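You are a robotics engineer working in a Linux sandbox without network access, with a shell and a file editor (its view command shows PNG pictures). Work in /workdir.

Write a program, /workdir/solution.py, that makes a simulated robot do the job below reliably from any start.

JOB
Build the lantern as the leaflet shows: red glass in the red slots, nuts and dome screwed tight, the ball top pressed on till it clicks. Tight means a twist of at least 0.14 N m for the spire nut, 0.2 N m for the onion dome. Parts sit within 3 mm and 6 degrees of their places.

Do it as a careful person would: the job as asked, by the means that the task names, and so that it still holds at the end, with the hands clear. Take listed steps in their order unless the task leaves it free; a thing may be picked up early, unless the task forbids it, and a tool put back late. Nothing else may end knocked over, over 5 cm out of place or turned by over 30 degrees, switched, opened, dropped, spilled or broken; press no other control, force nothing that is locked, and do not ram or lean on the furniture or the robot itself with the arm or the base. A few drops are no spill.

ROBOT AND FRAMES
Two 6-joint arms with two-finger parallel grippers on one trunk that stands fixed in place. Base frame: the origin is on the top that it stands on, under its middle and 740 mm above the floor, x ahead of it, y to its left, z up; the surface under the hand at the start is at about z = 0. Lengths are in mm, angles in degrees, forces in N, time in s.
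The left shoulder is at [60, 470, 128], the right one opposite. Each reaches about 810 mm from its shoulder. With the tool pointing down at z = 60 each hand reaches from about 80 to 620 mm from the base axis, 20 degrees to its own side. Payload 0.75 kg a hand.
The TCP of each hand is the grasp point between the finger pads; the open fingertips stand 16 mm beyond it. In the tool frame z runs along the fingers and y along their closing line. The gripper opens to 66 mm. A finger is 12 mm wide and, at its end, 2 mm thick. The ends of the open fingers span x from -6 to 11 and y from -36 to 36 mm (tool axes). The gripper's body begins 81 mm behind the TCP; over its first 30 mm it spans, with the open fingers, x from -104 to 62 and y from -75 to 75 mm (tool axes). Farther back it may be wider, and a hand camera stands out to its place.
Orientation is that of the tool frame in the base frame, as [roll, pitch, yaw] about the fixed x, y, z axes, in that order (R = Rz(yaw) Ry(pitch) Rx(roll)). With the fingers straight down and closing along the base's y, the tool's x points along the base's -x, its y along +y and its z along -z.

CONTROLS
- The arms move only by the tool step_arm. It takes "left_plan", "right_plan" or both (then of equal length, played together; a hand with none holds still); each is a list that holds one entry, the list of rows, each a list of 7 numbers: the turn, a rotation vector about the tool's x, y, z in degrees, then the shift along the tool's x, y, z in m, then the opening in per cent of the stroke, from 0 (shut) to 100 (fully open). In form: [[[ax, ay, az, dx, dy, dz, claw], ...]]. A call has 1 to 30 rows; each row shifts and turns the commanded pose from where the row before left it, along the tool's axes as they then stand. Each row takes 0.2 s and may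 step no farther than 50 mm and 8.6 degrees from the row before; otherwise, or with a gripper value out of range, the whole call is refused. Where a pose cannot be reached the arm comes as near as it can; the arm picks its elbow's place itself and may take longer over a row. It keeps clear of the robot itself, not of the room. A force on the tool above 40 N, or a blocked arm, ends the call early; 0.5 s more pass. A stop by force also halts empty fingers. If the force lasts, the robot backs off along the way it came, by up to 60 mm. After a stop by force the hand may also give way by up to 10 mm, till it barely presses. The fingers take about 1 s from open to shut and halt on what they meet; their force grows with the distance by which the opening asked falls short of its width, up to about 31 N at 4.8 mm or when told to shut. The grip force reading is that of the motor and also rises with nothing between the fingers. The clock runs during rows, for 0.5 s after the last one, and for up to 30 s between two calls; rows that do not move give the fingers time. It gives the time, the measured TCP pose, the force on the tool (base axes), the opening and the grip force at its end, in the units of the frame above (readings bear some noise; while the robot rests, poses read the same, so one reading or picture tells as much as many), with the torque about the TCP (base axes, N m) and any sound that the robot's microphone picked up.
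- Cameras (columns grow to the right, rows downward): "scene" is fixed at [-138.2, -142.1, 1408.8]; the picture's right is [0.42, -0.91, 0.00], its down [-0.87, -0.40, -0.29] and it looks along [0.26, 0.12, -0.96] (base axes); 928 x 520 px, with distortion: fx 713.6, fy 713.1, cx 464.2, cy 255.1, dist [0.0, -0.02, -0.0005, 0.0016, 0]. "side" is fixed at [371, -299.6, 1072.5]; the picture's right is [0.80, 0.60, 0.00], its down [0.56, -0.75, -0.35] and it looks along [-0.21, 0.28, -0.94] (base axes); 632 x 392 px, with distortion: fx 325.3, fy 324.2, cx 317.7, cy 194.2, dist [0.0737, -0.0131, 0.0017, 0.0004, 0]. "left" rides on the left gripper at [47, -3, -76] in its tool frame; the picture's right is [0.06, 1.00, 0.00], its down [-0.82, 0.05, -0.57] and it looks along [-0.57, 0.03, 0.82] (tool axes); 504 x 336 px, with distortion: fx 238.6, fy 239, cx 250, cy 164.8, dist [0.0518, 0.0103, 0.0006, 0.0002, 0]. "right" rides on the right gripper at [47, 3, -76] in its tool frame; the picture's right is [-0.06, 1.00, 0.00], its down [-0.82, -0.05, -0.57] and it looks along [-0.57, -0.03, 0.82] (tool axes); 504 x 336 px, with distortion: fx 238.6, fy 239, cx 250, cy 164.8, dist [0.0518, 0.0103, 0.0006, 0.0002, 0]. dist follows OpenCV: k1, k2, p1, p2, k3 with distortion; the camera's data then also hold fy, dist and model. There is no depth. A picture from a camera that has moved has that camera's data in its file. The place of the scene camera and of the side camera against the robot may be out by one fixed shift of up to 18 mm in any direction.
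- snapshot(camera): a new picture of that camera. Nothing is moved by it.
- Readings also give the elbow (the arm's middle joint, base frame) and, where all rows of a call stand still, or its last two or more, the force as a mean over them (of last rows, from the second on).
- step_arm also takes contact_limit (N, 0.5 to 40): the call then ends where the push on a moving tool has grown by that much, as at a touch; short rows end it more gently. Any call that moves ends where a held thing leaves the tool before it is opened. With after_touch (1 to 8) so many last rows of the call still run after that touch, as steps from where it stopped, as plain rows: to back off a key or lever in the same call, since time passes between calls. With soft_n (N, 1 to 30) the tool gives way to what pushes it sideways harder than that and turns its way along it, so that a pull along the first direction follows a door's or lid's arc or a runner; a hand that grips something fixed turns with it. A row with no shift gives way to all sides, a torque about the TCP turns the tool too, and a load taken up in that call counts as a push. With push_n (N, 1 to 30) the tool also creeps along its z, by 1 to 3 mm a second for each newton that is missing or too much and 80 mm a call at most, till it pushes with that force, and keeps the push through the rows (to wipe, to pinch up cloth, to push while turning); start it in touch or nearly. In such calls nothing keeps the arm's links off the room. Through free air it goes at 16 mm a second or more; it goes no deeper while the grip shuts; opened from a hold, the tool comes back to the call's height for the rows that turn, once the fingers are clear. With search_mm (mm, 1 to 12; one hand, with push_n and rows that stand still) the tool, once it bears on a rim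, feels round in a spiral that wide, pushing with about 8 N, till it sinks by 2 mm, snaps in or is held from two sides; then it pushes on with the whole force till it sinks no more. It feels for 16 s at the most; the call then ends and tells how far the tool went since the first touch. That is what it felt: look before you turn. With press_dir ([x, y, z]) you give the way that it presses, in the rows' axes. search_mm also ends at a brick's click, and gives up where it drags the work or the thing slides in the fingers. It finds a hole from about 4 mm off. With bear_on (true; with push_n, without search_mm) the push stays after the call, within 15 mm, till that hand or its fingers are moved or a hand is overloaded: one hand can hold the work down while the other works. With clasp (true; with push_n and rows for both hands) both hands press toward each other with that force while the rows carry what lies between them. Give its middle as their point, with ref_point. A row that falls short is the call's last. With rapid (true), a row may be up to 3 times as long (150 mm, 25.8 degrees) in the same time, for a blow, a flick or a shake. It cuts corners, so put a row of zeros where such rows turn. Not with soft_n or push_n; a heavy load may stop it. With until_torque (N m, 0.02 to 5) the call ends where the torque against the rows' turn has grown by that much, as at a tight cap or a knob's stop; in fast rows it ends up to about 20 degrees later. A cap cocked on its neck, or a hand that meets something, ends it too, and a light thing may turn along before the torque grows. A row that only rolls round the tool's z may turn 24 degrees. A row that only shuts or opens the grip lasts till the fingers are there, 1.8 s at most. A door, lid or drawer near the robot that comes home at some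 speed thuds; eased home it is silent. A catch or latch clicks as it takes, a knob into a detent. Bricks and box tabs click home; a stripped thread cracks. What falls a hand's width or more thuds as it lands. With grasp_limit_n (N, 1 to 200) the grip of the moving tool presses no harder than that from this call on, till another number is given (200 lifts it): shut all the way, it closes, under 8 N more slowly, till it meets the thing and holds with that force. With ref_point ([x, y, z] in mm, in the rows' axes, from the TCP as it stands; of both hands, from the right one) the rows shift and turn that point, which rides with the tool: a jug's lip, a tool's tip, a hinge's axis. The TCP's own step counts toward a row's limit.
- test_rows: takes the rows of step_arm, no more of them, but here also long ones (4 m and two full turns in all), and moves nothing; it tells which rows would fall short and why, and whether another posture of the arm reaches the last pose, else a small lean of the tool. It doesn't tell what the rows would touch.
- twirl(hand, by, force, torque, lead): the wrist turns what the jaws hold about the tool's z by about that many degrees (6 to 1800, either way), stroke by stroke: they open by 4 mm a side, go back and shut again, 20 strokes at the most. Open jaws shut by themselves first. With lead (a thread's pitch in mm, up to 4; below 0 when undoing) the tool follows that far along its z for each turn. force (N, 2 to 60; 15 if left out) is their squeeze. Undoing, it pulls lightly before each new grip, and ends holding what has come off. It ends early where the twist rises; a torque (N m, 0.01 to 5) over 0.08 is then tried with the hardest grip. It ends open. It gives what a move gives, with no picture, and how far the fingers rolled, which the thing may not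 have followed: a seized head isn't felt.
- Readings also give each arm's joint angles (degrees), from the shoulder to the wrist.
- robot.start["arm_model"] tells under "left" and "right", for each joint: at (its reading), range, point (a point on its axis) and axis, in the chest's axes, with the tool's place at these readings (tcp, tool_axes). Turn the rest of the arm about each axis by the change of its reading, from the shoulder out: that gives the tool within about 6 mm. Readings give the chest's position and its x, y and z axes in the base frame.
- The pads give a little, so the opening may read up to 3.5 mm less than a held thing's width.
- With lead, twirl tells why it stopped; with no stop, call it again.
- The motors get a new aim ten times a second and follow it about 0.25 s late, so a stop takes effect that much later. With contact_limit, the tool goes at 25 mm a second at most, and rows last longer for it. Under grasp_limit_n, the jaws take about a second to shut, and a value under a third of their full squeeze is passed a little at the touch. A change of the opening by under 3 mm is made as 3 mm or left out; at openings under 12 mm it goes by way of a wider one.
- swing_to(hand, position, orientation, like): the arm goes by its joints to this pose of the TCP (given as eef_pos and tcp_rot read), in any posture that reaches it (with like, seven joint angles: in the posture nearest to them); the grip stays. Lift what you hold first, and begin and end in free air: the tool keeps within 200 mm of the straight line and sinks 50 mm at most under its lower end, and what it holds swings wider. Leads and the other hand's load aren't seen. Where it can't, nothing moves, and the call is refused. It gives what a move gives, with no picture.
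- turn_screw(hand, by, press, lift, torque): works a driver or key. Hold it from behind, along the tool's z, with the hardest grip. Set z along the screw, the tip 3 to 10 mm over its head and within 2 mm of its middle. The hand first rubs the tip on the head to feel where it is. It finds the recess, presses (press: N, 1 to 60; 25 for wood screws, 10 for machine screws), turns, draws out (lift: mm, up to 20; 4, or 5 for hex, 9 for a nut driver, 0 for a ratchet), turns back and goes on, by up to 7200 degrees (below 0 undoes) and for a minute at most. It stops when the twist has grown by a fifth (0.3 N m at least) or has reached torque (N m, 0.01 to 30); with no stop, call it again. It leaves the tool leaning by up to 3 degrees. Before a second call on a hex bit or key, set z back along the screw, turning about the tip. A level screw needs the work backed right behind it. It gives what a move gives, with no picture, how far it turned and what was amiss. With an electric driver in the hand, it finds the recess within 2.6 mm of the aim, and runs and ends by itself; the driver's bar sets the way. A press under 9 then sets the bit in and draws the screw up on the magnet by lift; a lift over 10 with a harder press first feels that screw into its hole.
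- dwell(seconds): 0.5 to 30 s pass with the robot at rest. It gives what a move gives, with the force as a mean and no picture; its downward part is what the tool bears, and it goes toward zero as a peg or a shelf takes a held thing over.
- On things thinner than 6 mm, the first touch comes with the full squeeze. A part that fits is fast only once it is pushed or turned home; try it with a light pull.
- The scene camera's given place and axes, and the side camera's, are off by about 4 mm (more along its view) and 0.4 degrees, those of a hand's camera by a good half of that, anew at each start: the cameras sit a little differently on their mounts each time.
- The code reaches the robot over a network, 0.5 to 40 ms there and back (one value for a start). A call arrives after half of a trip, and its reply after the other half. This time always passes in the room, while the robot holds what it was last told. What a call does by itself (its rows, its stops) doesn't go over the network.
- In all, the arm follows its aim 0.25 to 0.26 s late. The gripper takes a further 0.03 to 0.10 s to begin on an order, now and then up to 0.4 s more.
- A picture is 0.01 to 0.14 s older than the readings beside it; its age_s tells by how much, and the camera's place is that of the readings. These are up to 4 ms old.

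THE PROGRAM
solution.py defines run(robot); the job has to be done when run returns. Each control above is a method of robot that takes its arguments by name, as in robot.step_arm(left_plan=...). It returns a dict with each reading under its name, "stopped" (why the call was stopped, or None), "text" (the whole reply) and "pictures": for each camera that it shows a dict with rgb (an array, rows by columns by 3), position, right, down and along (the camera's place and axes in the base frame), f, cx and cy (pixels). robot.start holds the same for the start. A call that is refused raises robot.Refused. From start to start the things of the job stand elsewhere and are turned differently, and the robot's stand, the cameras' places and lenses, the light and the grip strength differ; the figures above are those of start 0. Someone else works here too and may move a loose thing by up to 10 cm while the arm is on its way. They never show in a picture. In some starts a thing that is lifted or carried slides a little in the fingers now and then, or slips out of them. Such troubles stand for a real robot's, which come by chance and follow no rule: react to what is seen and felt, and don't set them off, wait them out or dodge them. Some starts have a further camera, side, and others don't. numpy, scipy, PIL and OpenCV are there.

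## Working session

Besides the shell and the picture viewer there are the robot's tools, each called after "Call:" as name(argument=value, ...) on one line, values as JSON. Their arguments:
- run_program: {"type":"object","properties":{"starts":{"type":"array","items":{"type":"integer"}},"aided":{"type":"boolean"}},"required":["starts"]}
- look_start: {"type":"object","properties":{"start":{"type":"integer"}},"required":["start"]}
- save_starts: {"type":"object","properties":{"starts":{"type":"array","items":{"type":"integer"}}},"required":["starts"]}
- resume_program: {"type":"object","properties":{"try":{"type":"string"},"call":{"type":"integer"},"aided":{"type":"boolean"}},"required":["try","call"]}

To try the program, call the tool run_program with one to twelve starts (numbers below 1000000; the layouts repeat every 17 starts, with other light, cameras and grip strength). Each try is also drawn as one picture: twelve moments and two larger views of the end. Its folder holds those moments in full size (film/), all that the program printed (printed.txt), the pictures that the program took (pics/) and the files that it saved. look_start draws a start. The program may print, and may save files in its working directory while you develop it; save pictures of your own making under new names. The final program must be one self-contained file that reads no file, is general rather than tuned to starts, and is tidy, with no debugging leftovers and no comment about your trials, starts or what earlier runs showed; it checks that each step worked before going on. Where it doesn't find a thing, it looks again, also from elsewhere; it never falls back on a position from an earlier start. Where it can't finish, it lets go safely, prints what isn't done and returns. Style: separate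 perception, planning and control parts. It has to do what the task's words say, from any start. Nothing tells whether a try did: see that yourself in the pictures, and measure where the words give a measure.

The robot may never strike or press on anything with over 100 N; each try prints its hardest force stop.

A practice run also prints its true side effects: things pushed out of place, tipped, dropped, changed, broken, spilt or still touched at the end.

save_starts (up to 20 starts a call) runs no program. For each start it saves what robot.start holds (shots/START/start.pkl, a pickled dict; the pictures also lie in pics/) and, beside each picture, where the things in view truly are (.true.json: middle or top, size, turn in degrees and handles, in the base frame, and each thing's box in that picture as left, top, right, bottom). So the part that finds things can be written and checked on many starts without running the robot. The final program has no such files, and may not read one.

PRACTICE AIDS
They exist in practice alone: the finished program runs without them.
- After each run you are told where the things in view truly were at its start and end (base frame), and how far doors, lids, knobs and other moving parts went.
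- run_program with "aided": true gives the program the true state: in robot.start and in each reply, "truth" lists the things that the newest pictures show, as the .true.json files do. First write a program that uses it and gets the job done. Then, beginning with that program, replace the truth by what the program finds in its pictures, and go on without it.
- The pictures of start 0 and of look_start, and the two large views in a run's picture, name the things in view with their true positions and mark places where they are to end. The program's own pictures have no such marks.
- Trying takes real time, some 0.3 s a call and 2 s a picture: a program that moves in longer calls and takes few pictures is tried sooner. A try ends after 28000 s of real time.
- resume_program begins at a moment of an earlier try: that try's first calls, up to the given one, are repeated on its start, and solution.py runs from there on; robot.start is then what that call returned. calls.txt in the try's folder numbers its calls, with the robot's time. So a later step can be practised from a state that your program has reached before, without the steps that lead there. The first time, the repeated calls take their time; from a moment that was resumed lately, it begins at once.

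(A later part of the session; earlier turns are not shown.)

```bash
cd /workdir; cat src/e_search.py src/f_planner.py
```

```text
# ======================================================================================
# Perception: searching the table, and telling colours and holes
# ======================================================================================

TABLE_AREA = np.array([(-20.0, -560.0), (780.0, 550.0)])


def is_big(shape):
    return shape.radius > 80


def resting_poses(kind):
    """The ways in which a thing can rest on the table: its pose over the origin, and the yaws that differ."""
    step = np.clip(400 / kind.shape.radius, 2, 15)
    yaws = np.arange(-20, 21, 2) if kind is LEAFLET else np.arange(0, kind.period or 1, step)
    poses = [(np.eye(4), yaws)]
    if kind.lying:
        poses.append((pose((0, 0, kind.lying)) @ turn(1, 90) @ pose(-kind.shape.centre), np.arange(0, 360, 15)))
    return poses


class Survey:
    """Maps of where some views show something other than the table and the things known on it."""

    def __init__(self, world, views, area, cell):
        self.cell, self.layers = cell, {}
        self.grid = np.dstack(np.meshgrid(*[np.arange(low, high, cell) for low, high in np.transpose(area)]))
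        self.sources = []
        for view in views:
            picture = view.picture
            pixels = np.dstack(np.meshgrid(np.arange(1, picture.width, 3), np.arange(1, picture.height, 3)))
            hidden = covered(world.in_view(view), picture.rays(pixels), 2000, -2).reshape(pixels.shape[:2])
            hidden = cv2.resize(hidden.astype(np.float32), (picture.width, picture.height)) > 0.2
            seen = ~hidden & ~picture.robot
            self.sources.append((picture, inverse(world.pose(view.hand.camera, view)),
                                 (255 * np.dstack([(1 - picture.table) * seen, seen])).astype(np.uint8)))

    def layer(self, z):
        """How occupied the cells look at this height, and how surely some view shows each of them free."""
        if z not in self.layers:
            points = np.c_[self.grid.reshape(-1, 2), np.full(self.grid[..., 0].size, z)]
            total, free = np.zeros(self.grid.shape, np.float32), np.zeros(self.grid.shape[:2], np.float32)
            for picture, back, evidence in self.sources:
                local = carry(back, points)
                pixels = np.where(local[:, 2:] > 30, np.clip(picture.project(local), -9, 2000), -9)
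                found = sample(evidence, pixels.reshape(self.grid.shape)) / np.float32(255)
                total += found
                free = np.maximum(free, found[..., 1] - found[..., 0])
            self.layers[z] = total[..., 0] / np.maximum(total[..., 1], 1) * (1 - free / 2), np.where(total[..., 1] < 0.5, 0.6, free)
        return self.layers[z]

    def search(self, shape, rest, yaws):
        """For each cell, the best score of the shape resting there, and the yaw that gives it."""
        cloud = carry(rest, shape.cloud)
        slack = 7 if is_big(shape) else 3
        half = int((np.linalg.norm(cloud[:, :2], axis=1).max() + slack + 9) / self.cell) + 1
        flat = np.dstack(np.meshgrid(*[np.arange(-half, half + 1) * self.cell] * 2))
        heights = [3.0] if is_big(shape) else [float(round(share * cloud[:, 2].max())) for share in (0.1, 0.35, 0.6, 0.85)]
        sections = [shape.contains(carry(inverse(rest), np.c_[flat.reshape(-1, 2), np.full(flat[..., 0].size, z)]))
                    .reshape(flat.shape[:2]).astype(np.float32) for z in heights]
        gap = cv2.distanceTransform((sum(sections) == 0).astype(np.uint8), cv2.DIST_L2, 5) * self.cell
        ring = ((gap > slack) & (gap < slack + 8)).astype(np.float32)
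        weights = np.sqrt([section.sum() for section in sections])

        def response(image, template, yaw):
            turned = cv2.warpAffine(template, cv2.getRotationMatrix2D((half, half), -float(yaw), 1), template.shape)
            return cv2.filter2D(image.astype(np.float32), -1, turned / turned.sum(), borderType=cv2.BORDER_CONSTANT)

        scores = np.array([sum(w * response(self.layer(z)[0], section, yaw) for z, section, w in zip(heights, sections, weights) if w)
                           * response(self.layer(heights[0])[1], ring, yaw) for yaw in yaws]) / weights.sum()
        return scores.max(axis=0), yaws[scores.argmax(axis=0)]

    def candidates(self, kind, shape, count=1, around=None):
        """The best places for a thing, as pairs of score and pose, for each way of resting."""
        found = []
        for rest, yaws in resting_poses(kind):
            scores, best_yaws = self.search(shape, rest, yaws)
            if around is not None:
                scores *= np.linalg.norm(self.grid - around[:2], axis=2) < 25
            for _ in range(count):
                cell = np.unravel_index(scores.argmax(), scores.shape)
                found.append((scores[cell], planar(*self.grid[cell], best_yaws[cell]) @ rest))
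                scores[np.linalg.norm(self.grid - self.grid[cell], axis=2) < 0.8 * shape.radius + 10] = 0
        return sorted(found, key=lambda pair: -pair[0])

    def patches(self):
        """The middles of the small occupied patches, each with a score for how well it stands alone."""
        occupied, free = self.layer(8.0)
        mask = cv2.morphologyEx((occupied > 0.5).astype(np.uint8), cv2.MORPH_OPEN, np.ones((3, 3)))
        count, labels = cv2.connectedComponents(mask)
        found = []
        for patch in (labels == k for k in range(1, count)):
            size = patch.sum() * self.cell ** 2
            if 70 < size < 9000:
                gap = cv2.distanceTransform((~patch).astype(np.uint8), cv2.DIST_L2, 5) * self.cell
                alone = np.where(mask, 0, free)[(gap > 3) & (gap < 12)].mean()
                found.append((occupied[patch].mean() * alone * min(size / 150, 1), np.r_[self.grid[patch].mean(axis=0), 10]))
        return found


def table_edges(world, views):
    """How far the table top reaches ahead and to the right; walls may stand there."""
    survey = Survey(world, views, ((150, -760), (860, -250)), 4)
    xs, ys = survey.grid[0, :, 0], survey.grid[:, 0, 1]
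    free = survey.layer(0.0)[1] > 0.8
    far = xs[free[ys > -500].mean(axis=0) > 0.3]
    right = ys[free[:, (xs > 250) & (xs < 600)].mean(axis=1) > 0.3]
    return far.max(initial=world.far_wall), right.min(initial=world.right_wall)


def within_walls(world, area):
    return np.clip(area, (TABLE_AREA[0, 0], world.right_wall + 15), (world.far_wall - 15, TABLE_AREA[1, 1]))


def overlap(world, view, shape, T, without=()):
    """How well a shape's silhouette at T agrees with what isn't table in a view, from 0 to 1; None if it's hidden."""
    picture, local = view.picture, inverse(world.pose(view.hand.camera, view)) @ T
    points = carry(local, shape.cloud)
    pixels = picture.project(points[points[:, 2] > 30])
    pixels = pixels[picture.inside(pixels)]
    if len(pixels) < 0.4 * len(points):
        return None
    halo = 8 * picture.focal[0] / np.linalg.norm(carry(local, shape.centre))
    step = max(1.0, np.ptp(pixels, axis=0).max() / 110)
    window = np.dstack(np.meshgrid(*[np.arange(low - halo, high + halo, step)
                                     for low, high in zip(pixels.min(axis=0), pixels.max(axis=0))]))
    rays, size = picture.rays(window), window.shape[:2]
    body = covered([(shape, local)], rays, 2000).reshape(size)
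    seen = picture.inside(window, 0) & ~covered(world.in_view(view, without), rays, 2000, -2).reshape(size)
    if np.sum(body & seen) < 0.4 * body.sum() + 10:
        return None
    near = cv2.distanceTransform((~body).astype(np.uint8), cv2.DIST_L2, 5) * step < halo
    best = 0.0
    for shift in itertools.product((-1.2, 0, 1.2), repeat=2):
        stuff = (1 - sample(picture.table, window + np.multiply(shift, step))) * seen
        best = max(best, np.sum(stuff * body) / (np.sum(body & seen) + np.sum(stuff * (near & ~body))))
    return best


def likeness(world, views, kind, T):
    """How well a thing, fitted near T, explains the views: its overlap plus the match of its edges; and its pose."""
    trial, scores = world.copy(), []
    thing = trial.add(kind)
    trial.put(thing, None, T, level_spread(T, 2, 10))
    for view in views:
        fit = trial.fit(view, thing)
        if fit:
            trial.absorb(view, thing, fit)
        share = overlap(trial, view, kind.shape, trial.pose(thing), [thing])
        scores += [] if share is None else [share + (fit.match if fit else 0)]
    return np.mean(scores or 0), trial.pose(thing)


def redness(world, views, thing, points):
    """The mean redness of those points of a thing that the views show."""
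    values = [np.zeros(1)]
    for view in views:
        local = carry(world.relative(thing, view.hand.camera, view), points)
        pixels = view.picture.project(local)
        seen = (local[:, 2] > 30) & view.picture.inside(pixels) & ~covered(world.in_view(view, [thing]), local, 0.98)
        values.append(sample(view.picture.colours()[1], np.clip(pixels, -9, 2000)[None])[0][seen])
    return np.concatenate(values).mean()


def red_slots(world, views, base):
    """The three red slots: those of odd or those of even number."""
    walls = list(itertools.product(np.arange(-15, 16, 5), (-3, 3), (6, 10)))
    even, odd = [redness(world, views, base, np.vstack([carry(slot_place(k), walls) for k in range(first, 6, 2)]))
                 for first in (0, 1)]
    trace("slots", even, odd)
    return [0, 2, 4] if even > odd else [1, 3, 5]


def red_panels(world, views, panels):
    """The three reddest panels."""
    face = list(itertools.product(np.arange(-10, 11, 5), (0,), np.arange(30, 76, 5)))
    trace("panels", np.array([redness(world, views, panel, face) for panel in panels]))
    return sorted(panels, key=lambda panel: -redness(world, views, panel, face))[:3]


def sixth_turn_gain(world, views, thing):
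    """How much better the base or the roof matches the views when it is turned by a sixth of a turn."""
    gain, tight = 0.0, np.diag([0.5, 0.5, 0.5, 0.2, 0.2, 0.3]) ** 2
    for view in views:
        T, others = world.relative(thing, view.hand.camera, view), world.in_view(view, [thing])
        fits = [refine(view.picture, thing.kind.shape, T @ turn(2, angle), tight, others, np.zeros(6)) for angle in (0, 60)]
        gain += fits[1].match - fits[0].match if all(fits) else 0
    return gain

# ======================================================================================
# Planning
# ======================================================================================

JOINT_LOW = np.array([-140, -45, 19, -110, 10, -171])
JOINT_HIGH = np.array([140, 79, 150, 110, 122, 171])
BODY_MARGIN, FINGER_MARGIN = 7.0, 1.5
PARKED = np.array([0, -8, 78, 0, 110, 0.0])
DOWN = np.array([0, 0, -1.0])
HOVER, RELEASE, OVER_LOOSE_PARTS = 45.0, 12.0, 62.0


def pointing(direction, tilt, roll):
    """The tool pointing down, tilted towards a heading and rolled."""
    return turn(2, direction) @ turn(1, 180 - tilt) @ turn(2, roll)


def hand_blocks(opening):
    """The solids of a hand in the tool frame, each with the margin that it has to keep."""
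    fingers = [(block, np.array([0, side * opening / 2, 0]), FINGER_MARGIN if block.weight else 4.0)
               for side, shape in FINGERS.items() for block in shape.solids]
    return fingers + [(block, np.zeros(3), BODY_MARGIN) for block in HAND_BODY.solids]


class Space:
    """The room that one hand, with this opening and with what it holds, has among the things.

    The other hand is left out of account with alone; with a sweep, it is free to go down by that much.
    """

    def __init__(self, world, hand, opening, without=(), alone=False, sweep=0.0):
        self.world, self.hand = world, hand
        blocks = hand_blocks(opening)
        load = [t for t in world.present(without) if hand in lineage(t)]
        for thing in load:
            shape = thing.kind.shape
            blocks.append((box(*zip(shape.low, shape.high)).moved(world.relative(thing, hand)), np.zeros(3), 2.0))
        self.planes = np.vstack([np.c_[b.planes[:, :3], b.planes[:, 3] - b.planes[:, :3] @ at - margin] for b, at, margin in blocks])
        self.first_plane = np.cumsum([0] + [len(b.planes) for b, _, _ in blocks])[:-1]
        self.corners = np.vstack([b.corners + at for b, at, _ in blocks])
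        self.margins = np.concatenate([[margin if margin > FINGER_MARGIN else -9] * len(b.corners) for b, _, margin in blocks])
        clouds = [carry(world.pose(t), t.kind.shape.cloud) for t in world.present([*without, *load])]
        clouds += [carry(T, shape.cloud) for shape, T in world.fixtures]
        for other in world.hands.values():
            if other is not hand and not alone:
                elbow, wrist, tool = other.kinematics.frames(other.q)
                parts = [carry(tool, HAND_BODY.cloud)]
                parts += [carry(tool, shape.cloud + (0, side * other.width / 2, 0)) for side, shape in FINGERS.items()]
                parts += [np.linspace(elbow[:3, 3], wrist[:3, 3], 12) + 45 * d for d in np.vstack([np.eye(3), -np.eye(3)])]
                clouds += [np.vstack(parts)[::2] + depth * DOWN for depth in np.linspace(0, sweep, 1 + int(sweep / 25))]
        self.cloud = np.vstack(clouds).astype(np.float32)

    def joints(self, T):
        q = self.hand.kinematics.joints(T)
        if q is not None:
            reading = q - self.world.joint_errors(self.hand, q)
            clear_of_wall = self.hand.kinematics.elbow_back(q)[1] > self.world.right_wall + 45
            if clear_of_wall and np.all((reading > JOINT_LOW) & (reading < JOINT_HIGH)):
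                return q
        return None

    def room(self, T, enough=30.0):
        """The spare clearance with the tool at T, up to enough; negative where it collides or can't reach."""
        q = self.joints(T)
        if q is None:
            return -np.inf
        elbow, wrist = [frame[:3, 3] for frame in self.hand.kinematics.frames(q)[:2]]
        corners = carry(T, self.corners)
        spare = min(enough, np.min(corners[:, 2] - self.margins), corners[:, 1].min() - self.world.right_wall - 5,
                    self.world.far_wall - 5 - corners[:, 0].max())
        if spare < 0 or corners[:, 2].min() < -0.5:
            return min(spare, -1.0)
        reach = enough + BODY_MARGIN
        near = self.cloud[self.cloud[:, 2] > corners[:, 2].min() - reach]
        local = (near - T[:3, 3]) @ T[:3, :3]
        local = local[np.all((local > self.corners.min(axis=0) - reach) & (local < self.corners.max(axis=0) + reach), axis=1)]
        if len(local):
            spare = min(spare, np.maximum.reduceat(self.planes[:, :3] @ local.T + self.planes[:, 3:], self.first_plane).min())
        high = near[near[:, 2] > min(wrist[2], elbow[2]) - 50 - enough] - wrist
        if len(high):
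            along = np.clip(high @ unit(elbow - wrist), 0, np.linalg.norm(elbow - wrist))
            spare = min(spare, np.linalg.norm(high - np.outer(along, unit(elbow - wrist)), axis=1).min() - 48)
        return spare

    def clear(self, a, b, spare):
        """Whether the straight way between two sets of joints keeps this clearance."""
        count = 2 + int(np.max(np.abs(b - a) * (9, 9, 8, 4, 4, 2)) / 14)
        shares = np.linspace(0, 1, count)[1:]
        return all(self.room(self.hand.kinematics.forward(a + share * (b - a)), spare + 1) >= spare
                   for share in sorted(shares, key=lambda s: abs(s - 0.5)))

    def exits(self, q, spare):
        """Joints higher up that are reached from q on a clear way; the tool leans or draws in where it is short of reach."""
        T = self.hand.kinematics.forward(q)
        inward = unit((self.hand.kinematics.shoulder - T[:3, 3]) * (1, 1, 0))
        here = self.room(T)
        need = min(spare, here - 1.5) if np.isfinite(here) else -np.inf
        found = [(q, need)]
        for height in (25, 50, 90, 140, 200):
            for lean, pull in ((0, 0), (7, 0), (14, 0), (0, 40), (22, 0), (22, 40), (0, 100), (22, 100), (22, 170)):
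                rotation = from_twist(np.r_[0, 0, 0, lean * np.cross(inward, DOWN)])[:3, :3] @ T[:3, :3]
                option = self.joints(pose(T[:3, 3] + pull * inward - height * DOWN, rotation))
                if option is not None and self.clear(q, option, need):
                    found.append((option, spare))
                    break
        return found

    def path(self, start, goal):
        """A list of joints from start to goal along which the hand stays clear, or None."""
        middle = np.array([(start[0] + goal[0]) / 2, 0, 85, 0, 95, (start[5] + goal[5]) / 2])
        if self.clear(start, goal, 20):
            return [start, goal]
        for spare in (25.0, 15.0, 6.0, 1.0):
            ways = [([start, a, *via, b, goal], min(need1, need2) if not via and min(need1, need2) > spare - 6 else spare)
                    for (a, need1), (b, need2) in itertools.product(self.exits(start, spare), self.exits(goal, spare))
                    for via in ([], [middle])]
            for points, need in sorted(ways, key=lambda way: sum(effort(a, b) for a, b in zip(way[0], way[0][1:]))):
                if all(self.clear(a, b, need) for a, b in zip(points[1:], points[2:-1])):
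                    return [start] + [b for a, b in zip(points, points[1:]) if b is not a]
        return None


def effort(a, b):
    """About how many seconds the way between two sets of joints takes."""
    return np.max(np.abs(b - a) / (22, 25, 25, 40, 40, 40))


def strain(q):
    """A penalty for joints near the ends of their ranges."""
    return np.sum(np.maximum(1 - np.minimum(q - JOINT_LOW, JOINT_HIGH - q) / (10, 10, 14, 15, 15, 12), 0) ** 2)


def viewpoint(space, point, distance, slant, unlike=(), without=(), roll=None):
    """A tool pose from which the camera sees a point from this distance, about slant degrees off the vertical.

    Directions that differ from those from the points in unlike are preferred. With a roll, the point is in the middle.
    """
    world, hand = space.world, space.hand
    sights = [(-0.35, 0)] if roll is not None else [(-0.33, 0), (-0.25, -0.5), (-0.25, 0.5)]
    rolls = [roll] if roll is not None else [hand.q[5], *range(-150, 151, 50)]
    leans = [(0, 0), *itertools.product(range(0, 360, 45), (15, 30, 45))]
    outward, options = heading(point - hand.kinematics.shoulder), []
    for (direction, tilt), angle, sight in itertools.product(leans, rolls, sights):
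        T = pointing(outward + direction, tilt, angle + direction)
        ray = T[:3, :3] @ unit(np.array([*sight, 1]))
        T[:3, 3] = point - distance * ray - T[:3, :3] @ hand.camera.rest[:3, 3]
        q = space.joints(T) if carry(T, space.corners)[:, 2].min() > OVER_LOOSE_PARTS else None
        if q is not None:
            similar = sum(max(0, 1 - angle_between(ray, point - other) / 45) for other in unlike)
            options.append((effort(hand.q, q) / 2 + 2 * strain(q) + abs(angle_between(ray, DOWN) - slant) / 12 + 4 * similar, T))
    others = world.solids(without=without, but=hand)
    probes = point + np.vstack([np.zeros(3), 12 * np.eye(3), -12 * np.eye(3)[:2]])
    best, least = None, np.inf
    for cost, T in sorted(options, key=lambda option: option[0])[:200]:
        if cost < least and space.room(T, 16) >= 15:
            back = inverse(T @ hand.camera.rest)
            cost += 12 * covered([(shape, back @ at) for shape, at in others], carry(back, probes), 0.95).mean()
            best, least = (T, cost) if cost < least else (best, least)
    return best


class Place:
    """Where a part can sit: at a pose on a host, or on the table if that is None.

    entry is the height over it at which the part starts to be guided, and stop that from which it has to be screwed or
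    pressed home. A part that can't come from straight above comes from aside, which is a shift in the host's axes.
    """

    def __init__(self, host, rest, entry=0.0, aside=(0, 0, 0), stop=0.0):
        self.host, self.rest, self.entry, self.aside, self.stop = host, rest, entry, np.array(aside, float), stop

    def pose(self, world):
        return world.pose(self.host) @ self.rest

    def same_as(self, other):
        return self.host is other.host and np.allclose(self.rest, other.rest)

    def way(self, world):
        """The shifts from the seat by which a part leaves it."""
        aside, up = world.pose(self.host)[:3, :3] @ self.aside, -DOWN
        if self.aside.any():
            return [(self.entry + 8) * up, aside + (self.entry + 10) * up, 2 * aside + (self.entry + 35) * up]
        return [(self.entry + 25) * up]


def is_upright(T):
    return T[2, 2] > 0.8


def grip_pose(kind, yaw, tilt):
    """The tool in the frame of the part that it holds; it tilts about the fingers' closing line."""
    aside = 0 if kind in (NUT, DOME) and tilt == 0 else PAD_MIDDLE
    beyond = kind.beyond if abs(tilt) < 40 else min(kind.beyond, 0.45 * kind.width)
    return planar(0, 0, yaw, kind.grip_height) @ turn(1, 180 - tilt) @ pose((-aside, 0, beyond - FINGERTIP))


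def approach_cost(space, T, shifts):
    """The cost of coming to a tool pose by way of its shifted copies, and the joints there."""
    ends = [space.joints(pose(shift) @ T) for shift in [np.zeros(3), *shifts]]
    spare = -1 if any(q is None for q in ends) else 8
    for shift in [np.zeros(3), *shifts, 0.15 * shifts[0], 0.4 * shifts[0]]:
        spare = min(spare, space.room(pose(shift) @ T, 8)) if spare >= 0 else spare
    if spare < 0:
        return np.inf, None
    return 4 * np.mean([strain(q) for q in ends]) + 3 * (1 - spare / 8) ** 2 + abs(ends[0][5]) / 300, ends[0]


class Move:
    """A way to carry a part to a place: the hand, the tool's pose in the part's frame, and the part's on the host."""

    def __init__(self, cost, hand=None, grip=None, place=None, seat=None):
        self.cost, self.hand, self.grip, self.place, self.seat = cost, hand, grip, place, seat


def grip_choices(kind, start, goal, seat):
    """The tilts with which a part may be held, each with the lean that the part may be left with, and a cost."""
    screwed = kind in (NUT, DOME) and goal.host is not None
    if not is_upright(seat):
        choices = [(tilt, 0, ((tilt - 90) / 25) ** 2) for tilt in (90, 82, 98, 72, 108, 60, 120)]
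    elif not is_upright(start):
        leans = (2, 6, 12, 18) if kind is NUT else (0, 0)
        choices = [] if screwed else [(tilt, lean, (lean / 12) ** 2) for tilt, lean in zip((42, 46, 52, 58), leans)]
    else:
        choices = [(tilt, 0, (tilt / 25) ** 2) for tilt in ((0,) if screwed else (0, 10, 20, 28, 36, 44))]
    return [(sign * tilt, sign * lean, cost + 0.4 * (sign < 0 and is_upright(start)))
            for tilt, lean, cost in choices for sign in ((1, -1) if tilt else (1,))]


def plan_move(world, part, start, source, goal):
    """The best way to bring a part from the pose start, at the place source (if any), to the place goal."""
    kind, seat, best = part.kind, goal.pose(world), Move(np.inf)
    yaws1, yaws2 = [range(0, 360, 15 if is_upright(T) and kind is not PANEL else 180) for T in (start, seat)]
    if not is_upright(start) and not is_upright(seat):
        yaws1 = [yaw + roll for yaw in yaws1 for roll in (0, -9, 9)]
    way_out, way_in = source.way(world) if source else [-HOVER * DOWN], goal.way(world)
    for hand in world.hands.values():
        taking = Space(world, hand, kind.opening, [part], alone=True)
        leaving = Space(world, hand, kind.width + RELEASE, [part], alone=True)
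        for tilt, lean, cost in grip_choices(kind, start, goal, seat):
            cost += 0.6 * (np.abs(hand.q - PARKED).max() < 12)
            if cost >= best.cost:
                continue
            leaning = pose((0, 0, kind.width / 2 * np.sin(abs(lean) * RAD))) @ turn(1, lean)
            picks = [(yaw, *approach_cost(taking, start @ grip_pose(kind, yaw, tilt), way_out)) for yaw in yaws1]
            picks = [pick for pick in picks if pick[1] < np.inf]
            puts = [(yaw, *approach_cost(leaving, seat @ turn(2, yaw) @ leaning @ grip_pose(kind, 0, tilt), way_in))
                    for yaw in yaws2 if picks]
            for (yaw1, cost1, q1), (yaw2, cost2, q2) in itertools.product(picks, puts):
                if cost2 < np.inf and (yaw2 - yaw1) % (kind.period or 1) == 0:
                    total = cost + cost1 + cost2 + (effort(hand.q, q1) + effort(q1, q2)) / 6
                    if total < best.cost:
                        best = Move(total, hand, grip_pose(kind, yaw1, tilt), goal,
                                    goal.rest @ turn(2, yaw2) @ leaning @ turn(2, -yaw1))
    return best


def free_spots(world, part, goal, count=5):
    """Some places on the table with room round them, near a part and its goal."""
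    clouds = [carry(world.pose(t), t.kind.shape.cloud) for t in world.present([part])]
    clouds += [carry(T, shape.cloud) for shape, T in world.fixtures]
    spots = np.array(list(itertools.product(range(110, 520, 15), range(-440, 440, 15))), float)
    room = cKDTree(np.vstack(clouds)[:, :2]).query(spots)[0] - part.kind.shape.high[0]
    from_arm = np.min([np.linalg.norm(spots - h.kinematics.shoulder[:2], axis=1) for h in world.hands.values()], axis=0)
    costs = (sum(np.linalg.norm(spots - T[:2, 3], axis=1) for T in (world.pose(part), goal.pose(world))) / 400
             + np.abs(from_arm - 360) / 150 + np.maximum(70 - room, 0) / 20 + np.where(room < 25, np.inf, 0))
    places = []
    while len(places) < count and costs.min() < np.inf:
        spot = spots[costs.argmin()]
        places.append(Place(None, planar(*spot)))
        costs[np.linalg.norm(spots - spot, axis=1) < 70] = np.inf
    return places


def lying_at(world, kind, spot):
    """A place for a part to lie at a spot, with its top towards the nearer arm, from where it is easily stood up."""
    toward = min((hand.kinematics.shoulder - spot.rest[:3, 3] for hand in world.hands.values()), key=np.linalg.norm)
    return Place(None, spot.rest @ turn(2, heading(toward)) @ resting_poses(kind)[1][0])


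def plan_route(world, part, goal, stations):
    """The first move of the best way to bring a part to its goal, directly or with new grips at a station."""
    start = world.pose(part)
    routes = [[goal]] + [[station, goal] for station in stations]
    if not is_upright(start):
        routes += [[lying_at(world, part.kind, station), station, goal] for station in stations if station.host is None]
    best, least = Move(np.inf), np.inf
    for route in routes:
        moves, total, T, source = [], 2.0 * len(route), start, part.place
        for place in route:
            if total + len(route) - len(moves) < least:
                moves.append(plan_move(world, part, T, source, place))
                total, T, source = total + moves[-1].cost, place.pose(world), place
        if len(moves) == len(route) and total < least:
            best, least = moves[0], total
    return best
```

```bash
cd /workdir; cat src/g_control.py src/h_lookout.py
```

```text
# ======================================================================================
# Control
# ======================================================================================

class Failure(Exception):
    """A step didn't work."""


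class DeadEnd(Exception):
    """A step can't work, however often it is tried."""


class NoRoute(DeadEnd):
    """The planner knows no way to bring a part to a place."""


class Arm:
    """Moves one hand to true poses, by way of the estimate of its errors."""

    ROW_SHIFT, ROW_TURN = 42.0, 8.0
    TRIM_GAIN, TRIM_LIMIT = np.array([0.7, 0.7, 0.5, 0.3, 0.3, 0.6]), np.array([8, 8, 10, 1.5, 1.5, 2])
    DROOP, FRICTION = np.array([0, 0.3, 0.34, 0, 0.08, 0]), np.array([0.11, 0.55, 0.42, 0.24, 0.2, 0.14])

    def __init__(self, robot, world, side):
        self.robot, self.world, self.side = robot, world, side
        self.hand = world.hands[side]
        self.kinematics = self.hand.kinematics
        self.opening, self.sounds = FULL_OPENING, ""
        self.command, self.reply = self.hand.reading, robot.start
        self.goal, self.sense, self.trim = self.hand.q, np.zeros(6), np.zeros(6)

    @property
    def tool(self):
        return self.world.pose(self.hand)

    @property
    def twist(self):
        """The torque against a clockwise turn of the upright tool."""
        return self.reply[self.side + "_wrist_torque"][2]

    def note(self, reply):
        self.reply = reply
        self.sounds += str(reply.get("heard", ""))
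        for hand in self.world.hands.values():
            hand.read(reply)
        return reply

    def resync(self):
        """Makes the pose that the arm is at its commanded one."""
        self.command, self.goal = self.hand.reading, self.hand.q
        angles = Rotation.from_matrix(self.command[:3, :3]).as_euler("xyz", degrees=True)
        try:
            self.note(self.robot.swing_to(hand=self.side, position=self.command[:3, 3].tolist(), orientation=angles.tolist()))
        except self.robot.Refused as refusal:
            print(f"The {self.side} arm can't be reset here: {refusal}")

    def aim(self, T):
        """The joints, as the motors read them, that put the tool truly at T."""
        q = self.kinematics.joints(T)
        if q is None:
            raise Failure(f"a pose is out of the {self.side} arm's reach")
        return q - self.world.joint_errors(self.hand, q)

    def send(self, poses, **options):
        """Commands one pose a row; tells whether the arm got to the last. Rows are rounded as the robot rounds them."""
        for first in range(0, len(poses), 30):
            rows = []
            for T in poses[first:first + 30]:
                twist = to_twist(inverse(self.command) @ T)
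                shift, rotation = twist[:3].round(1), twist[3:].round(2)
                self.command = self.command @ from_twist(np.r_[shift, rotation])
                rows.append([*rotation.tolist(), *(shift / 1000).tolist(), 100 * self.opening / FULL_OPENING])
            reply = self.note(self.robot.step_arm(**{self.side + "_plan": [rows]}, **options))
            if reply["stopped"]:
                print(f"The {self.side} arm stopped: {reply['stopped']}")
                self.resync()
                return False
        return True

    def play(self, commands, **options):
        """Runs through commanded poses, in as many rows as it takes."""
        poses = [self.command]
        for command in commands:
            twist = to_twist(inverse(poses[-1]) @ command)
            count = 1 + int(max(np.linalg.norm(twist[:3]) / 49, np.linalg.norm(twist[3:]) / 8.5))
            poses += [poses[-1] @ from_twist(twist * k / count) for k in range(1, count + 1)]
        return self.send(poses[1:], **options)

    def led(self, way):
        """Commanded poses for a list of joints; each joint is led by as much as weight and friction hold it back."""
        commands = []
        for q in way:
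            self.sense = np.clip(self.sense + (q - self.goal) / 0.15, -1, 1)
            self.goal = q
            lead = self.sense * self.FRICTION - self.DROOP
            load = self.kinematics.sag(q)[0]
            lead[1] += 0.55 * abs(load) * self.sense[1] - 1.35 * load
            commands.append(self.kinematics.forward(np.clip(q + lead, JOINT_LOW - 3, JOINT_HIGH + 3)))
        return commands

    def relax(self):
        """Starts the next move from where the arm is, so that it no longer presses on anything."""
        self.goal, self.trim = self.hand.q, np.zeros(6)

    def follow(self, path, still=0):
        """Goes along straight lines between sets of true joints."""
        way = [self.hand.q]
        for q in path[1:]:
            start, goal = way[-1], self.aim(self.kinematics.forward(q))
            poses = [self.kinematics.forward(start + share * (goal - start)) for share in np.linspace(0, 1, 9)]
            steps = np.array([to_twist(inverse(a) @ b) for a, b in zip(poses, poses[1:])])
            count = 1 + int(8 * max(np.linalg.norm(steps[:, :3], axis=1).max() / self.ROW_SHIFT,
                                    np.linalg.norm(steps[:, 3:], axis=1).max() / self.ROW_TURN))
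            way += [start + (goal - start) * k / count for k in range(1, count + 1)]
        if len(way) > 1:
            way.insert(-1, 0.25 * way[-2] + 0.75 * way[-1])
            self.relax()
            commands = self.led(way[1:])
            if not self.play(commands + commands[-1:] * still):
                raise Failure(f"the {self.side} arm was stopped on its way")

    def travel(self, T, opening=None, still=1):
        """Goes to a pose on a way that is clear of everything."""
        wide = max(self.opening, opening or 0)
        space = Space(self.world, self.hand, self.hand.width if self.world.children(self.hand) else wide)
        goal = space.joints(T)
        path = None if goal is None else space.path(self.kinematics.joints(self.tool), goal)
        if path is None:
            raise Failure(f"the {self.side} arm has no clear way")
        self.opening = opening or self.opening
        if effort(path[0], goal) > 0.5:
            self.world.change_posture(self.hand)
        self.follow(path, still)

    def shift(self, shifts, speed=60.0):
        """Goes straight through poses that are shifted from the present one, as far as the arm reaches."""
        start, space, points = self.tool, Space(self.world, self.hand, self.hand.width), [np.zeros(3)]
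        for shift in shifts:
            points += list(np.linspace(points[-1], shift, 2 + int(np.linalg.norm(shift - points[-1]) / speed / 0.2))[1:])
        poses = list(itertools.takewhile(lambda T: space.joints(T) is not None, (pose(p) @ start for p in points[1:])))
        self.relax()
        return not poses or self.play(self.led([self.aim(T) for T in poses]))

    def rise(self, height):
        return self.shift([-height * DOWN])

    def error(self, T, point):
        """How far a point that rides on the tool, and the tool's turn, are from where the pose T has them."""
        tool = self.tool
        return np.r_[carry(tool, point) - carry(T, point), to_twist(pose(rotation=tool[:3, :3] @ T[:3, :3].T))[3:]]

    def lower(self, T, point, speed=30.0, **options):
        """Goes straight to T, trimmed about a point on the tool by what earlier moves fell short of."""
        centre, start = carry(T, point), self.kinematics.forward(self.goal)
        goal = self.kinematics.forward(self.aim(pose(centre) @ from_twist(self.trim) @ pose(-centre) @ T))
        twist = to_twist(inverse(start) @ goal)
        count = 1 + int(np.linalg.norm(twist[:3]) / speed / 0.2)
        way = [self.kinematics.joints(start @ from_twist(twist * k / count)) for k in range(1, count + 1)]
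        return self.play(self.led(way), **options)

    def settle(self, T, point, heights, tolerance=(np.inf, np.inf, np.inf)):
        """Comes down over T through these heights, trimming away the error of the point at each.

        It goes on in a few small steps till the errors sideways, in height and in yaw are within the tolerance.
        Tells whether the way down was free.
        """
        for k, height in enumerate([*heights, *(heights[-1] - 0.4 * np.arange(1, 5))]):
            goal = lifted(T, height)
            if not self.lower(goal, point):
                raise Failure(f"the {self.side} arm was stopped on its way down")
            error = self.error(goal, point)
            trace("settle", height, error, self.trim)
            if error[2] > 8:
                return False
            if k >= len(heights) - 1 and np.all(np.abs([np.hypot(*error[:2]), error[2], error[5]]) < tolerance):
                break
            self.trim = np.clip(self.trim - error * self.TRIM_GAIN, -self.TRIM_LIMIT, self.TRIM_LIMIT)
        return True

    def grip(self, opening, **options):
        self.opening = opening
        self.play([self.command] * (1 if opening else 2), **options)
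        return self.hand.width

    def release(self, kind):
        """Stops pressing and opens just enough to be clear of a part."""
        self.relax()
        self.opening = min(kind.width + RELEASE, FULL_OPENING)
        self.play(self.led([self.goal] * 3))

    def push(self, force):
        """Pushes along the fingers for two seconds."""
        if self.send([self.command] * 10, push_n=force):
            self.resync()

    def roll(self, angle):
        """Turns the wrist's last joint to this angle."""
        change = angle - self.kinematics.joints(self.command)[5]
        self.goal = np.r_[self.goal[:5], angle]
        steps = np.linspace(0, change, 2 + int(abs(change) / 23.5))[1:]
        if not self.send([self.command @ turn(2, step) for step in steps]):
            raise Failure(f"the {self.side} wrist was stopped")

    def view(self):
        return View(self.world.hands.values(), self.hand, self.robot.snapshot(camera=self.side)["pictures"][self.side])

# ======================================================================================
# Skills: looking
# ======================================================================================

SCAN = [(70, 370, 270, 15, 0), (68, 320, 300, -10, 0), (62, 255, 265, -20, 0), (10, 220, 265, -15, 0),
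        (12, 330, 300, -8, 0), (12, 370, 270, 20, 0), (42, 380, 270, 10, 0), (60, 365, 255, 10, 150)]
LEAST_MATCH, LEAST_LIKENESS = 0.26, 1.08


class Lookout:
    """Finds things with the hand cameras and keeps the world up to date."""

    def __init__(self, robot):
        self.world = World(robot.start)
        self.arms = [Arm(robot, self.world, side) for side in ("left", "right")]
        for arm in self.arms:
            arm.resync()

    def park(self, arm):
        if np.abs(arm.hand.q - PARKED).max() > 12:
            arm.travel(arm.kinematics.forward(PARKED), still=0)

    def use(self, arm):
        """Gets the other arm out of this one's way."""
        for other in self.arms:
            if other is not arm:
                self.park(other)
        return arm

    def observe(self, view, thing, *spreads):
        """Fits a thing to a view and tells how well it matches, or 0; where it does, the world is updated.

        The spreads are covariances of moves that it may have made, the likelier ones first.
        """
        best, merit, moved = None, -np.inf, None
        for spread in spreads or [np.zeros((6, 6))]:
            fit = self.world.fit(view, thing, spread)
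            if fit and fit.cost < 30 and fit.match - 0.004 * fit.cost > merit + 0.05 + 2 / fit.count:
                best, merit, moved = fit, fit.match - 0.004 * fit.cost, spread
        trace_fit(self.world, view, thing, best, [s is moved for s in spreads])
        if best is None or best.match < LEAST_MATCH:
            return 0.0
        self.world.loosen(thing, moved)
        self.world.absorb(view, thing, best)
        return best.match

    @staticmethod
    def go(arm, T):
        """Brings an empty hand to a pose; tells whether it got there."""
        try:
            arm.travel(T, FULL_OPENING)
        except Failure as failure:
            print(f"Trouble: {failure}.")
            return False
        return True

    def look_from(self, arm, T):
        """A list with the view from a tool pose, or an empty one where the arm doesn't get there."""
        return [arm.view()] if T is not None and self.go(arm, T) else []

    def scan(self, swing=0.0):
        """Pictures of the whole table from high above."""
        views = []
        for arm in self.arms:
            if self.world.children(arm.hand):
                continue
            self.use(arm)
            foot, inward = arm.kinematics.shoulder * (1, 1, 0), -np.sign(arm.kinematics.shoulder[1])
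            for direction, radius, height, tilt, roll in SCAN:
                direction, roll = inward * (direction + swing), inward * (roll + swing)
                views += self.look_from(arm, pose(foot + polar(radius, direction, height)) @ pointing(direction, tilt, roll))
        return views

    def eyes(self, views):
        return [self.world.pose(view.hand.camera, view)[:3, 3] for view in views]

    def close_views(self, point, distance, slants, without=()):
        """Pictures of a point from several sides."""
        views = []
        nearest = sorted(self.arms, key=lambda a: np.linalg.norm(a.kinematics.shoulder - point) + 80 * self.is_parked(a))
        arm = self.use(next(a for a in nearest if not self.world.children(a.hand)))
        space = Space(self.world, arm.hand, FULL_OPENING)
        for slant in slants:
            options = (viewpoint(space, point, distance * k, slant, self.eyes(views), without) for k in (1, 1.3, 1.7, 2.2))
            views += self.look_from(arm, next((T for T in options if T is not None), None))
        return views

    def post_watcher(self, holder, point, sweep, unlike):
        """Brings the other arm to where it sees a point under the holder from the side; returns it, or None."""
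        arm = next(arm for arm in self.arms if arm is not holder)
        space = Space(self.world, arm.hand, FULL_OPENING, sweep=sweep)
        for distance in (175, 215, 270, 340):
            T = viewpoint(space, point, distance, 52, unlike, self.world.children(holder.hand))
            if T is not None and self.go(arm, T):
                return arm
        return None

    @staticmethod
    def is_parked(arm):
        return np.abs(arm.hand.q - PARKED).max() < 12

    def find_base(self, base, views):
        """Finds the base in single views, as the arms' errors are not known yet."""
        candidates = [(score, view, T) for view in views
                      for score, T in Survey(self.world, [view], TABLE_AREA, 5).candidates(BASE, BASE.shape, 2)]
        rough, fits = np.diag([5, 5, 8, 2, 2, 3]) ** 2, []
        for score, view, T in sorted(candidates, key=lambda c: -c[0])[:12]:
            self.world.put(base, None, T, np.zeros(6))
            fit = locate(view.picture, BASE.shape, self.world.relative(base, view.hand.camera, view), rough,
                         self.world.in_view(view, [base]))
            trace("base candidate", score, T[:2, 3], fit and fit.match, fit and fit.count)
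            if fit and fit.match > LEAST_MATCH:
                fits.append((fit.match * min(fit.count, 500) ** 0.3, view, T, fit))
        base.lost = True
        if fits:
            _, view, T, fit = max(fits, key=lambda f: f[0])
            self.world.put(base, None, T, level_spread(T, 25, 5, lean=0.05))
            self.world.absorb(view, base, fit)
        return not base.lost

    def find_surroundings(self, leaflet, views):
        """Notes the leaflet and the walls, which the arms have to keep clear of."""
        leaflet.lost = True
        score, T = Survey(self.world, views, TABLE_AREA, 5).candidates(LEAFLET, LEAFLET.shape)[0]
        trace("leaflet", score, T[:2, 3], heading(T[:, 0]))
        if score > 0.3:
            self.world.put(leaflet, None, T, np.zeros(6))

    def calibrate(self, arm, base):
        """Learns a hand's errors from pictures of the base at many angles."""
        self.use(arm)
        views, way = [], 1 if arm.hand.q[5] < 0 else -1
        for roll, distance, slant in ((0, 260, 15), (-55, 220, 35), (-110, 230, 10), (-160, 220, 30),
                                      (-30, 200, 45), (50, 230, 5), (110, 210, 40), (160, 230, 15)):
            centre = carry(self.world.pose(base), (0, 0, 45))
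            space = Space(self.world, arm.hand, FULL_OPENING)
            T = viewpoint(space, centre, distance, slant, self.eyes(views), [base], way * roll)
            views += [view for view in self.look_from(arm, T) if self.observe(view, base)]
        return views

    def find_first(self, base, leaflet):
        """Finds the base and calibrates both hands on it; returns the views from above and those of the base."""
        for swing in (0, 8, -8):
            base.lost = True
            views = self.scan(swing)
            if self.find_base(base, views):
                self.find_surroundings(leaflet, views)
                close = [self.calibrate(arm, base) for arm in self.arms[::-1]]
                if min(map(len, close)) >= 4:
                    close = sum(close, [])
                    self.resolve_sixth_turn(base, close[::3])
                    self.find_surroundings(leaflet, views + close)
                    return views, close
        raise DeadEnd("can't make out the base")

    def resolve_sixth_turn(self, thing, views):
        gain = sixth_turn_gain(self.world, views, thing)
        trace("sixth turn gain", thing.kind.name, gain)
        if gain > 0:
            T = self.world.pose(thing) @ turn(2, 60)
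            self.world.put(thing, None, T, level_spread(T, 2, 1, lean=0.05))
            for view in views:
                self.observe(view, thing)

    def settle_on(self, thing, T, views):
        """Puts a found thing into the world and fits it to the views that show it best; without a match it stays lost."""
        big, shape = is_big(thing.kind.shape), self.world.assembly(thing)
        known = thing.rest[:2, 3].any() and self.world.children(thing)
        if known:
            change = heading(T[:, 0]) - heading(thing.rest[:, 0])
            T = T @ turn(2, wrap(change, 60 if thing.kind is BASE else 180) - change)
        self.world.put(thing, None, T, level_spread(T, 4 if big else 2, 2 if big else 10))
        shown = [view for view in views if overlap(self.world, view, shape, T, [thing, *self.world.children(thing)])]
        shown.sort(key=lambda view: np.linalg.norm(self.world.relative(thing, view.hand.camera, view)[:3, 3]))
        seen = [view for view in shown[:4] if self.observe(view, thing)]
        thing.lost = not seen
        if seen and thing.kind.period == 120 and not known:
            self.resolve_sixth_turn(thing, seen)

    def discover_big(self, things, views, area):
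        """Finds lost big things, the plainest first, so that no two are taken for one."""
        things = list(things)
        while things:
            survey = Survey(self.world, views, area, 4)
            score, T, thing = max(((*survey.candidates(t.kind, t.kind.shape)[0], t) for t in things), key=lambda c: c[0])
            trace("big", thing.kind.name, score, T[:2, 3])
            if score > 0.55:
                self.settle_on(thing, T, views)
            things.remove(thing)

    def identify(self, point, things, views):
        """Which of some lost small things the views show near a point, if any; it is put into the world."""
        options, survey = [], Survey(self.world, views, (point[:2] - 85, point[:2] + 85), 1.0)
        for kind in {SOCKET, CANDLE, NUT, DOME, BALL, *(thing.kind for thing in things)}:
            for _, T in survey.candidates(kind, kind.shape, around=point):
                if any((overlap(self.world, view, kind.shape, T) or 0) > 0.5 for view in views):
                    options.append((*likeness(self.world, views, kind, T), kind))
        trace("identify", point, [(k.name, round(s, 2), round(T[2, 2])) for s, T, k in sorted(options, key=lambda o: -o[0])[:3]])
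        score, T, kind = max(options, key=lambda option: option[0], default=(0, None, None))
        thing = next((thing for thing in things if thing.kind is kind), None)
        if thing and score > LEAST_LIKENESS:
            self.world.put(thing, None, T, level_spread(T, 1, 4))
            for view in views:
                self.observe(view, thing)
            return thing
        return None

    def discover_small(self, things, views, area):
        """Looks closely at the patches that may be lost small things; returns those at which none was found."""
        patches, empty = [patch for patch in Survey(self.world, views, area, 2.5).patches() if patch[0] > 0.25], []
        trace("patches", [(round(float(s), 2), *p[:2].round()) for s, p in patches])
        while patches and any(thing.lost for thing in things):
            here = min(self.arms, key=self.is_parked).tool[:3, 3]
            patches.sort(key=lambda patch: np.linalg.norm(patch[1] - here) if patch[0] > 0.8 else 2000 / patch[0])
            score, point = patches.pop(0)
            close = self.close_views(point, 165, (20, 42))
            if not close or not self.identify(point, [thing for thing in things if thing.lost], close):
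                empty.append(point)
        return empty

    def discover(self, things, views, area=TABLE_AREA):
        area = within_walls(self.world, area)
        self.discover_big([thing for thing in things if thing.lost and is_big(thing.kind.shape)], views, area)
        small = [thing for thing in things if thing.lost and not is_big(thing.kind.shape)]
        return self.discover_small(small, views, area) if small else []

    def search_near(self, things, point):
        """Looks for lost things round a point."""
        views = self.close_views(point * (1, 1, 0), 300, (10, 25, 25))
        self.discover(things, views, (point[:2] - 300, point[:2] + 300))

    def find(self, things, places=()):
        """Finds lost things: round the places where they were last seen, else anywhere on the table."""
        places = list(places)
        for swing in (8, -8, 0):
            for point in places[:3]:
                if any(thing.lost for thing in things):
                    self.search_near(things, point)
            if not any(thing.lost for thing in things):
                return
            places = self.discover(things, self.scan(swing))
        missing = [thing.kind.name for thing in things if thing.lost]
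        if missing:
            raise DeadEnd("can't find: " + ", ".join(missing))

    def confirm(self, thing):
        """Whether new pictures from nearby show a thing where it is believed to be."""
        views = self.close_views(carry(self.world.pose(thing), thing.kind.shape.centre), 150 + thing.kind.shape.radius,
                                 (20, 35), [thing, *self.world.children(thing)])
        return np.mean([self.observe(view, thing, level_spread(self.world.pose(thing), 1, 1)) for view in views] or 0) > 0.45

    def find_again(self, thing):
        self.find([thing], [self.world.lose(thing)])
```

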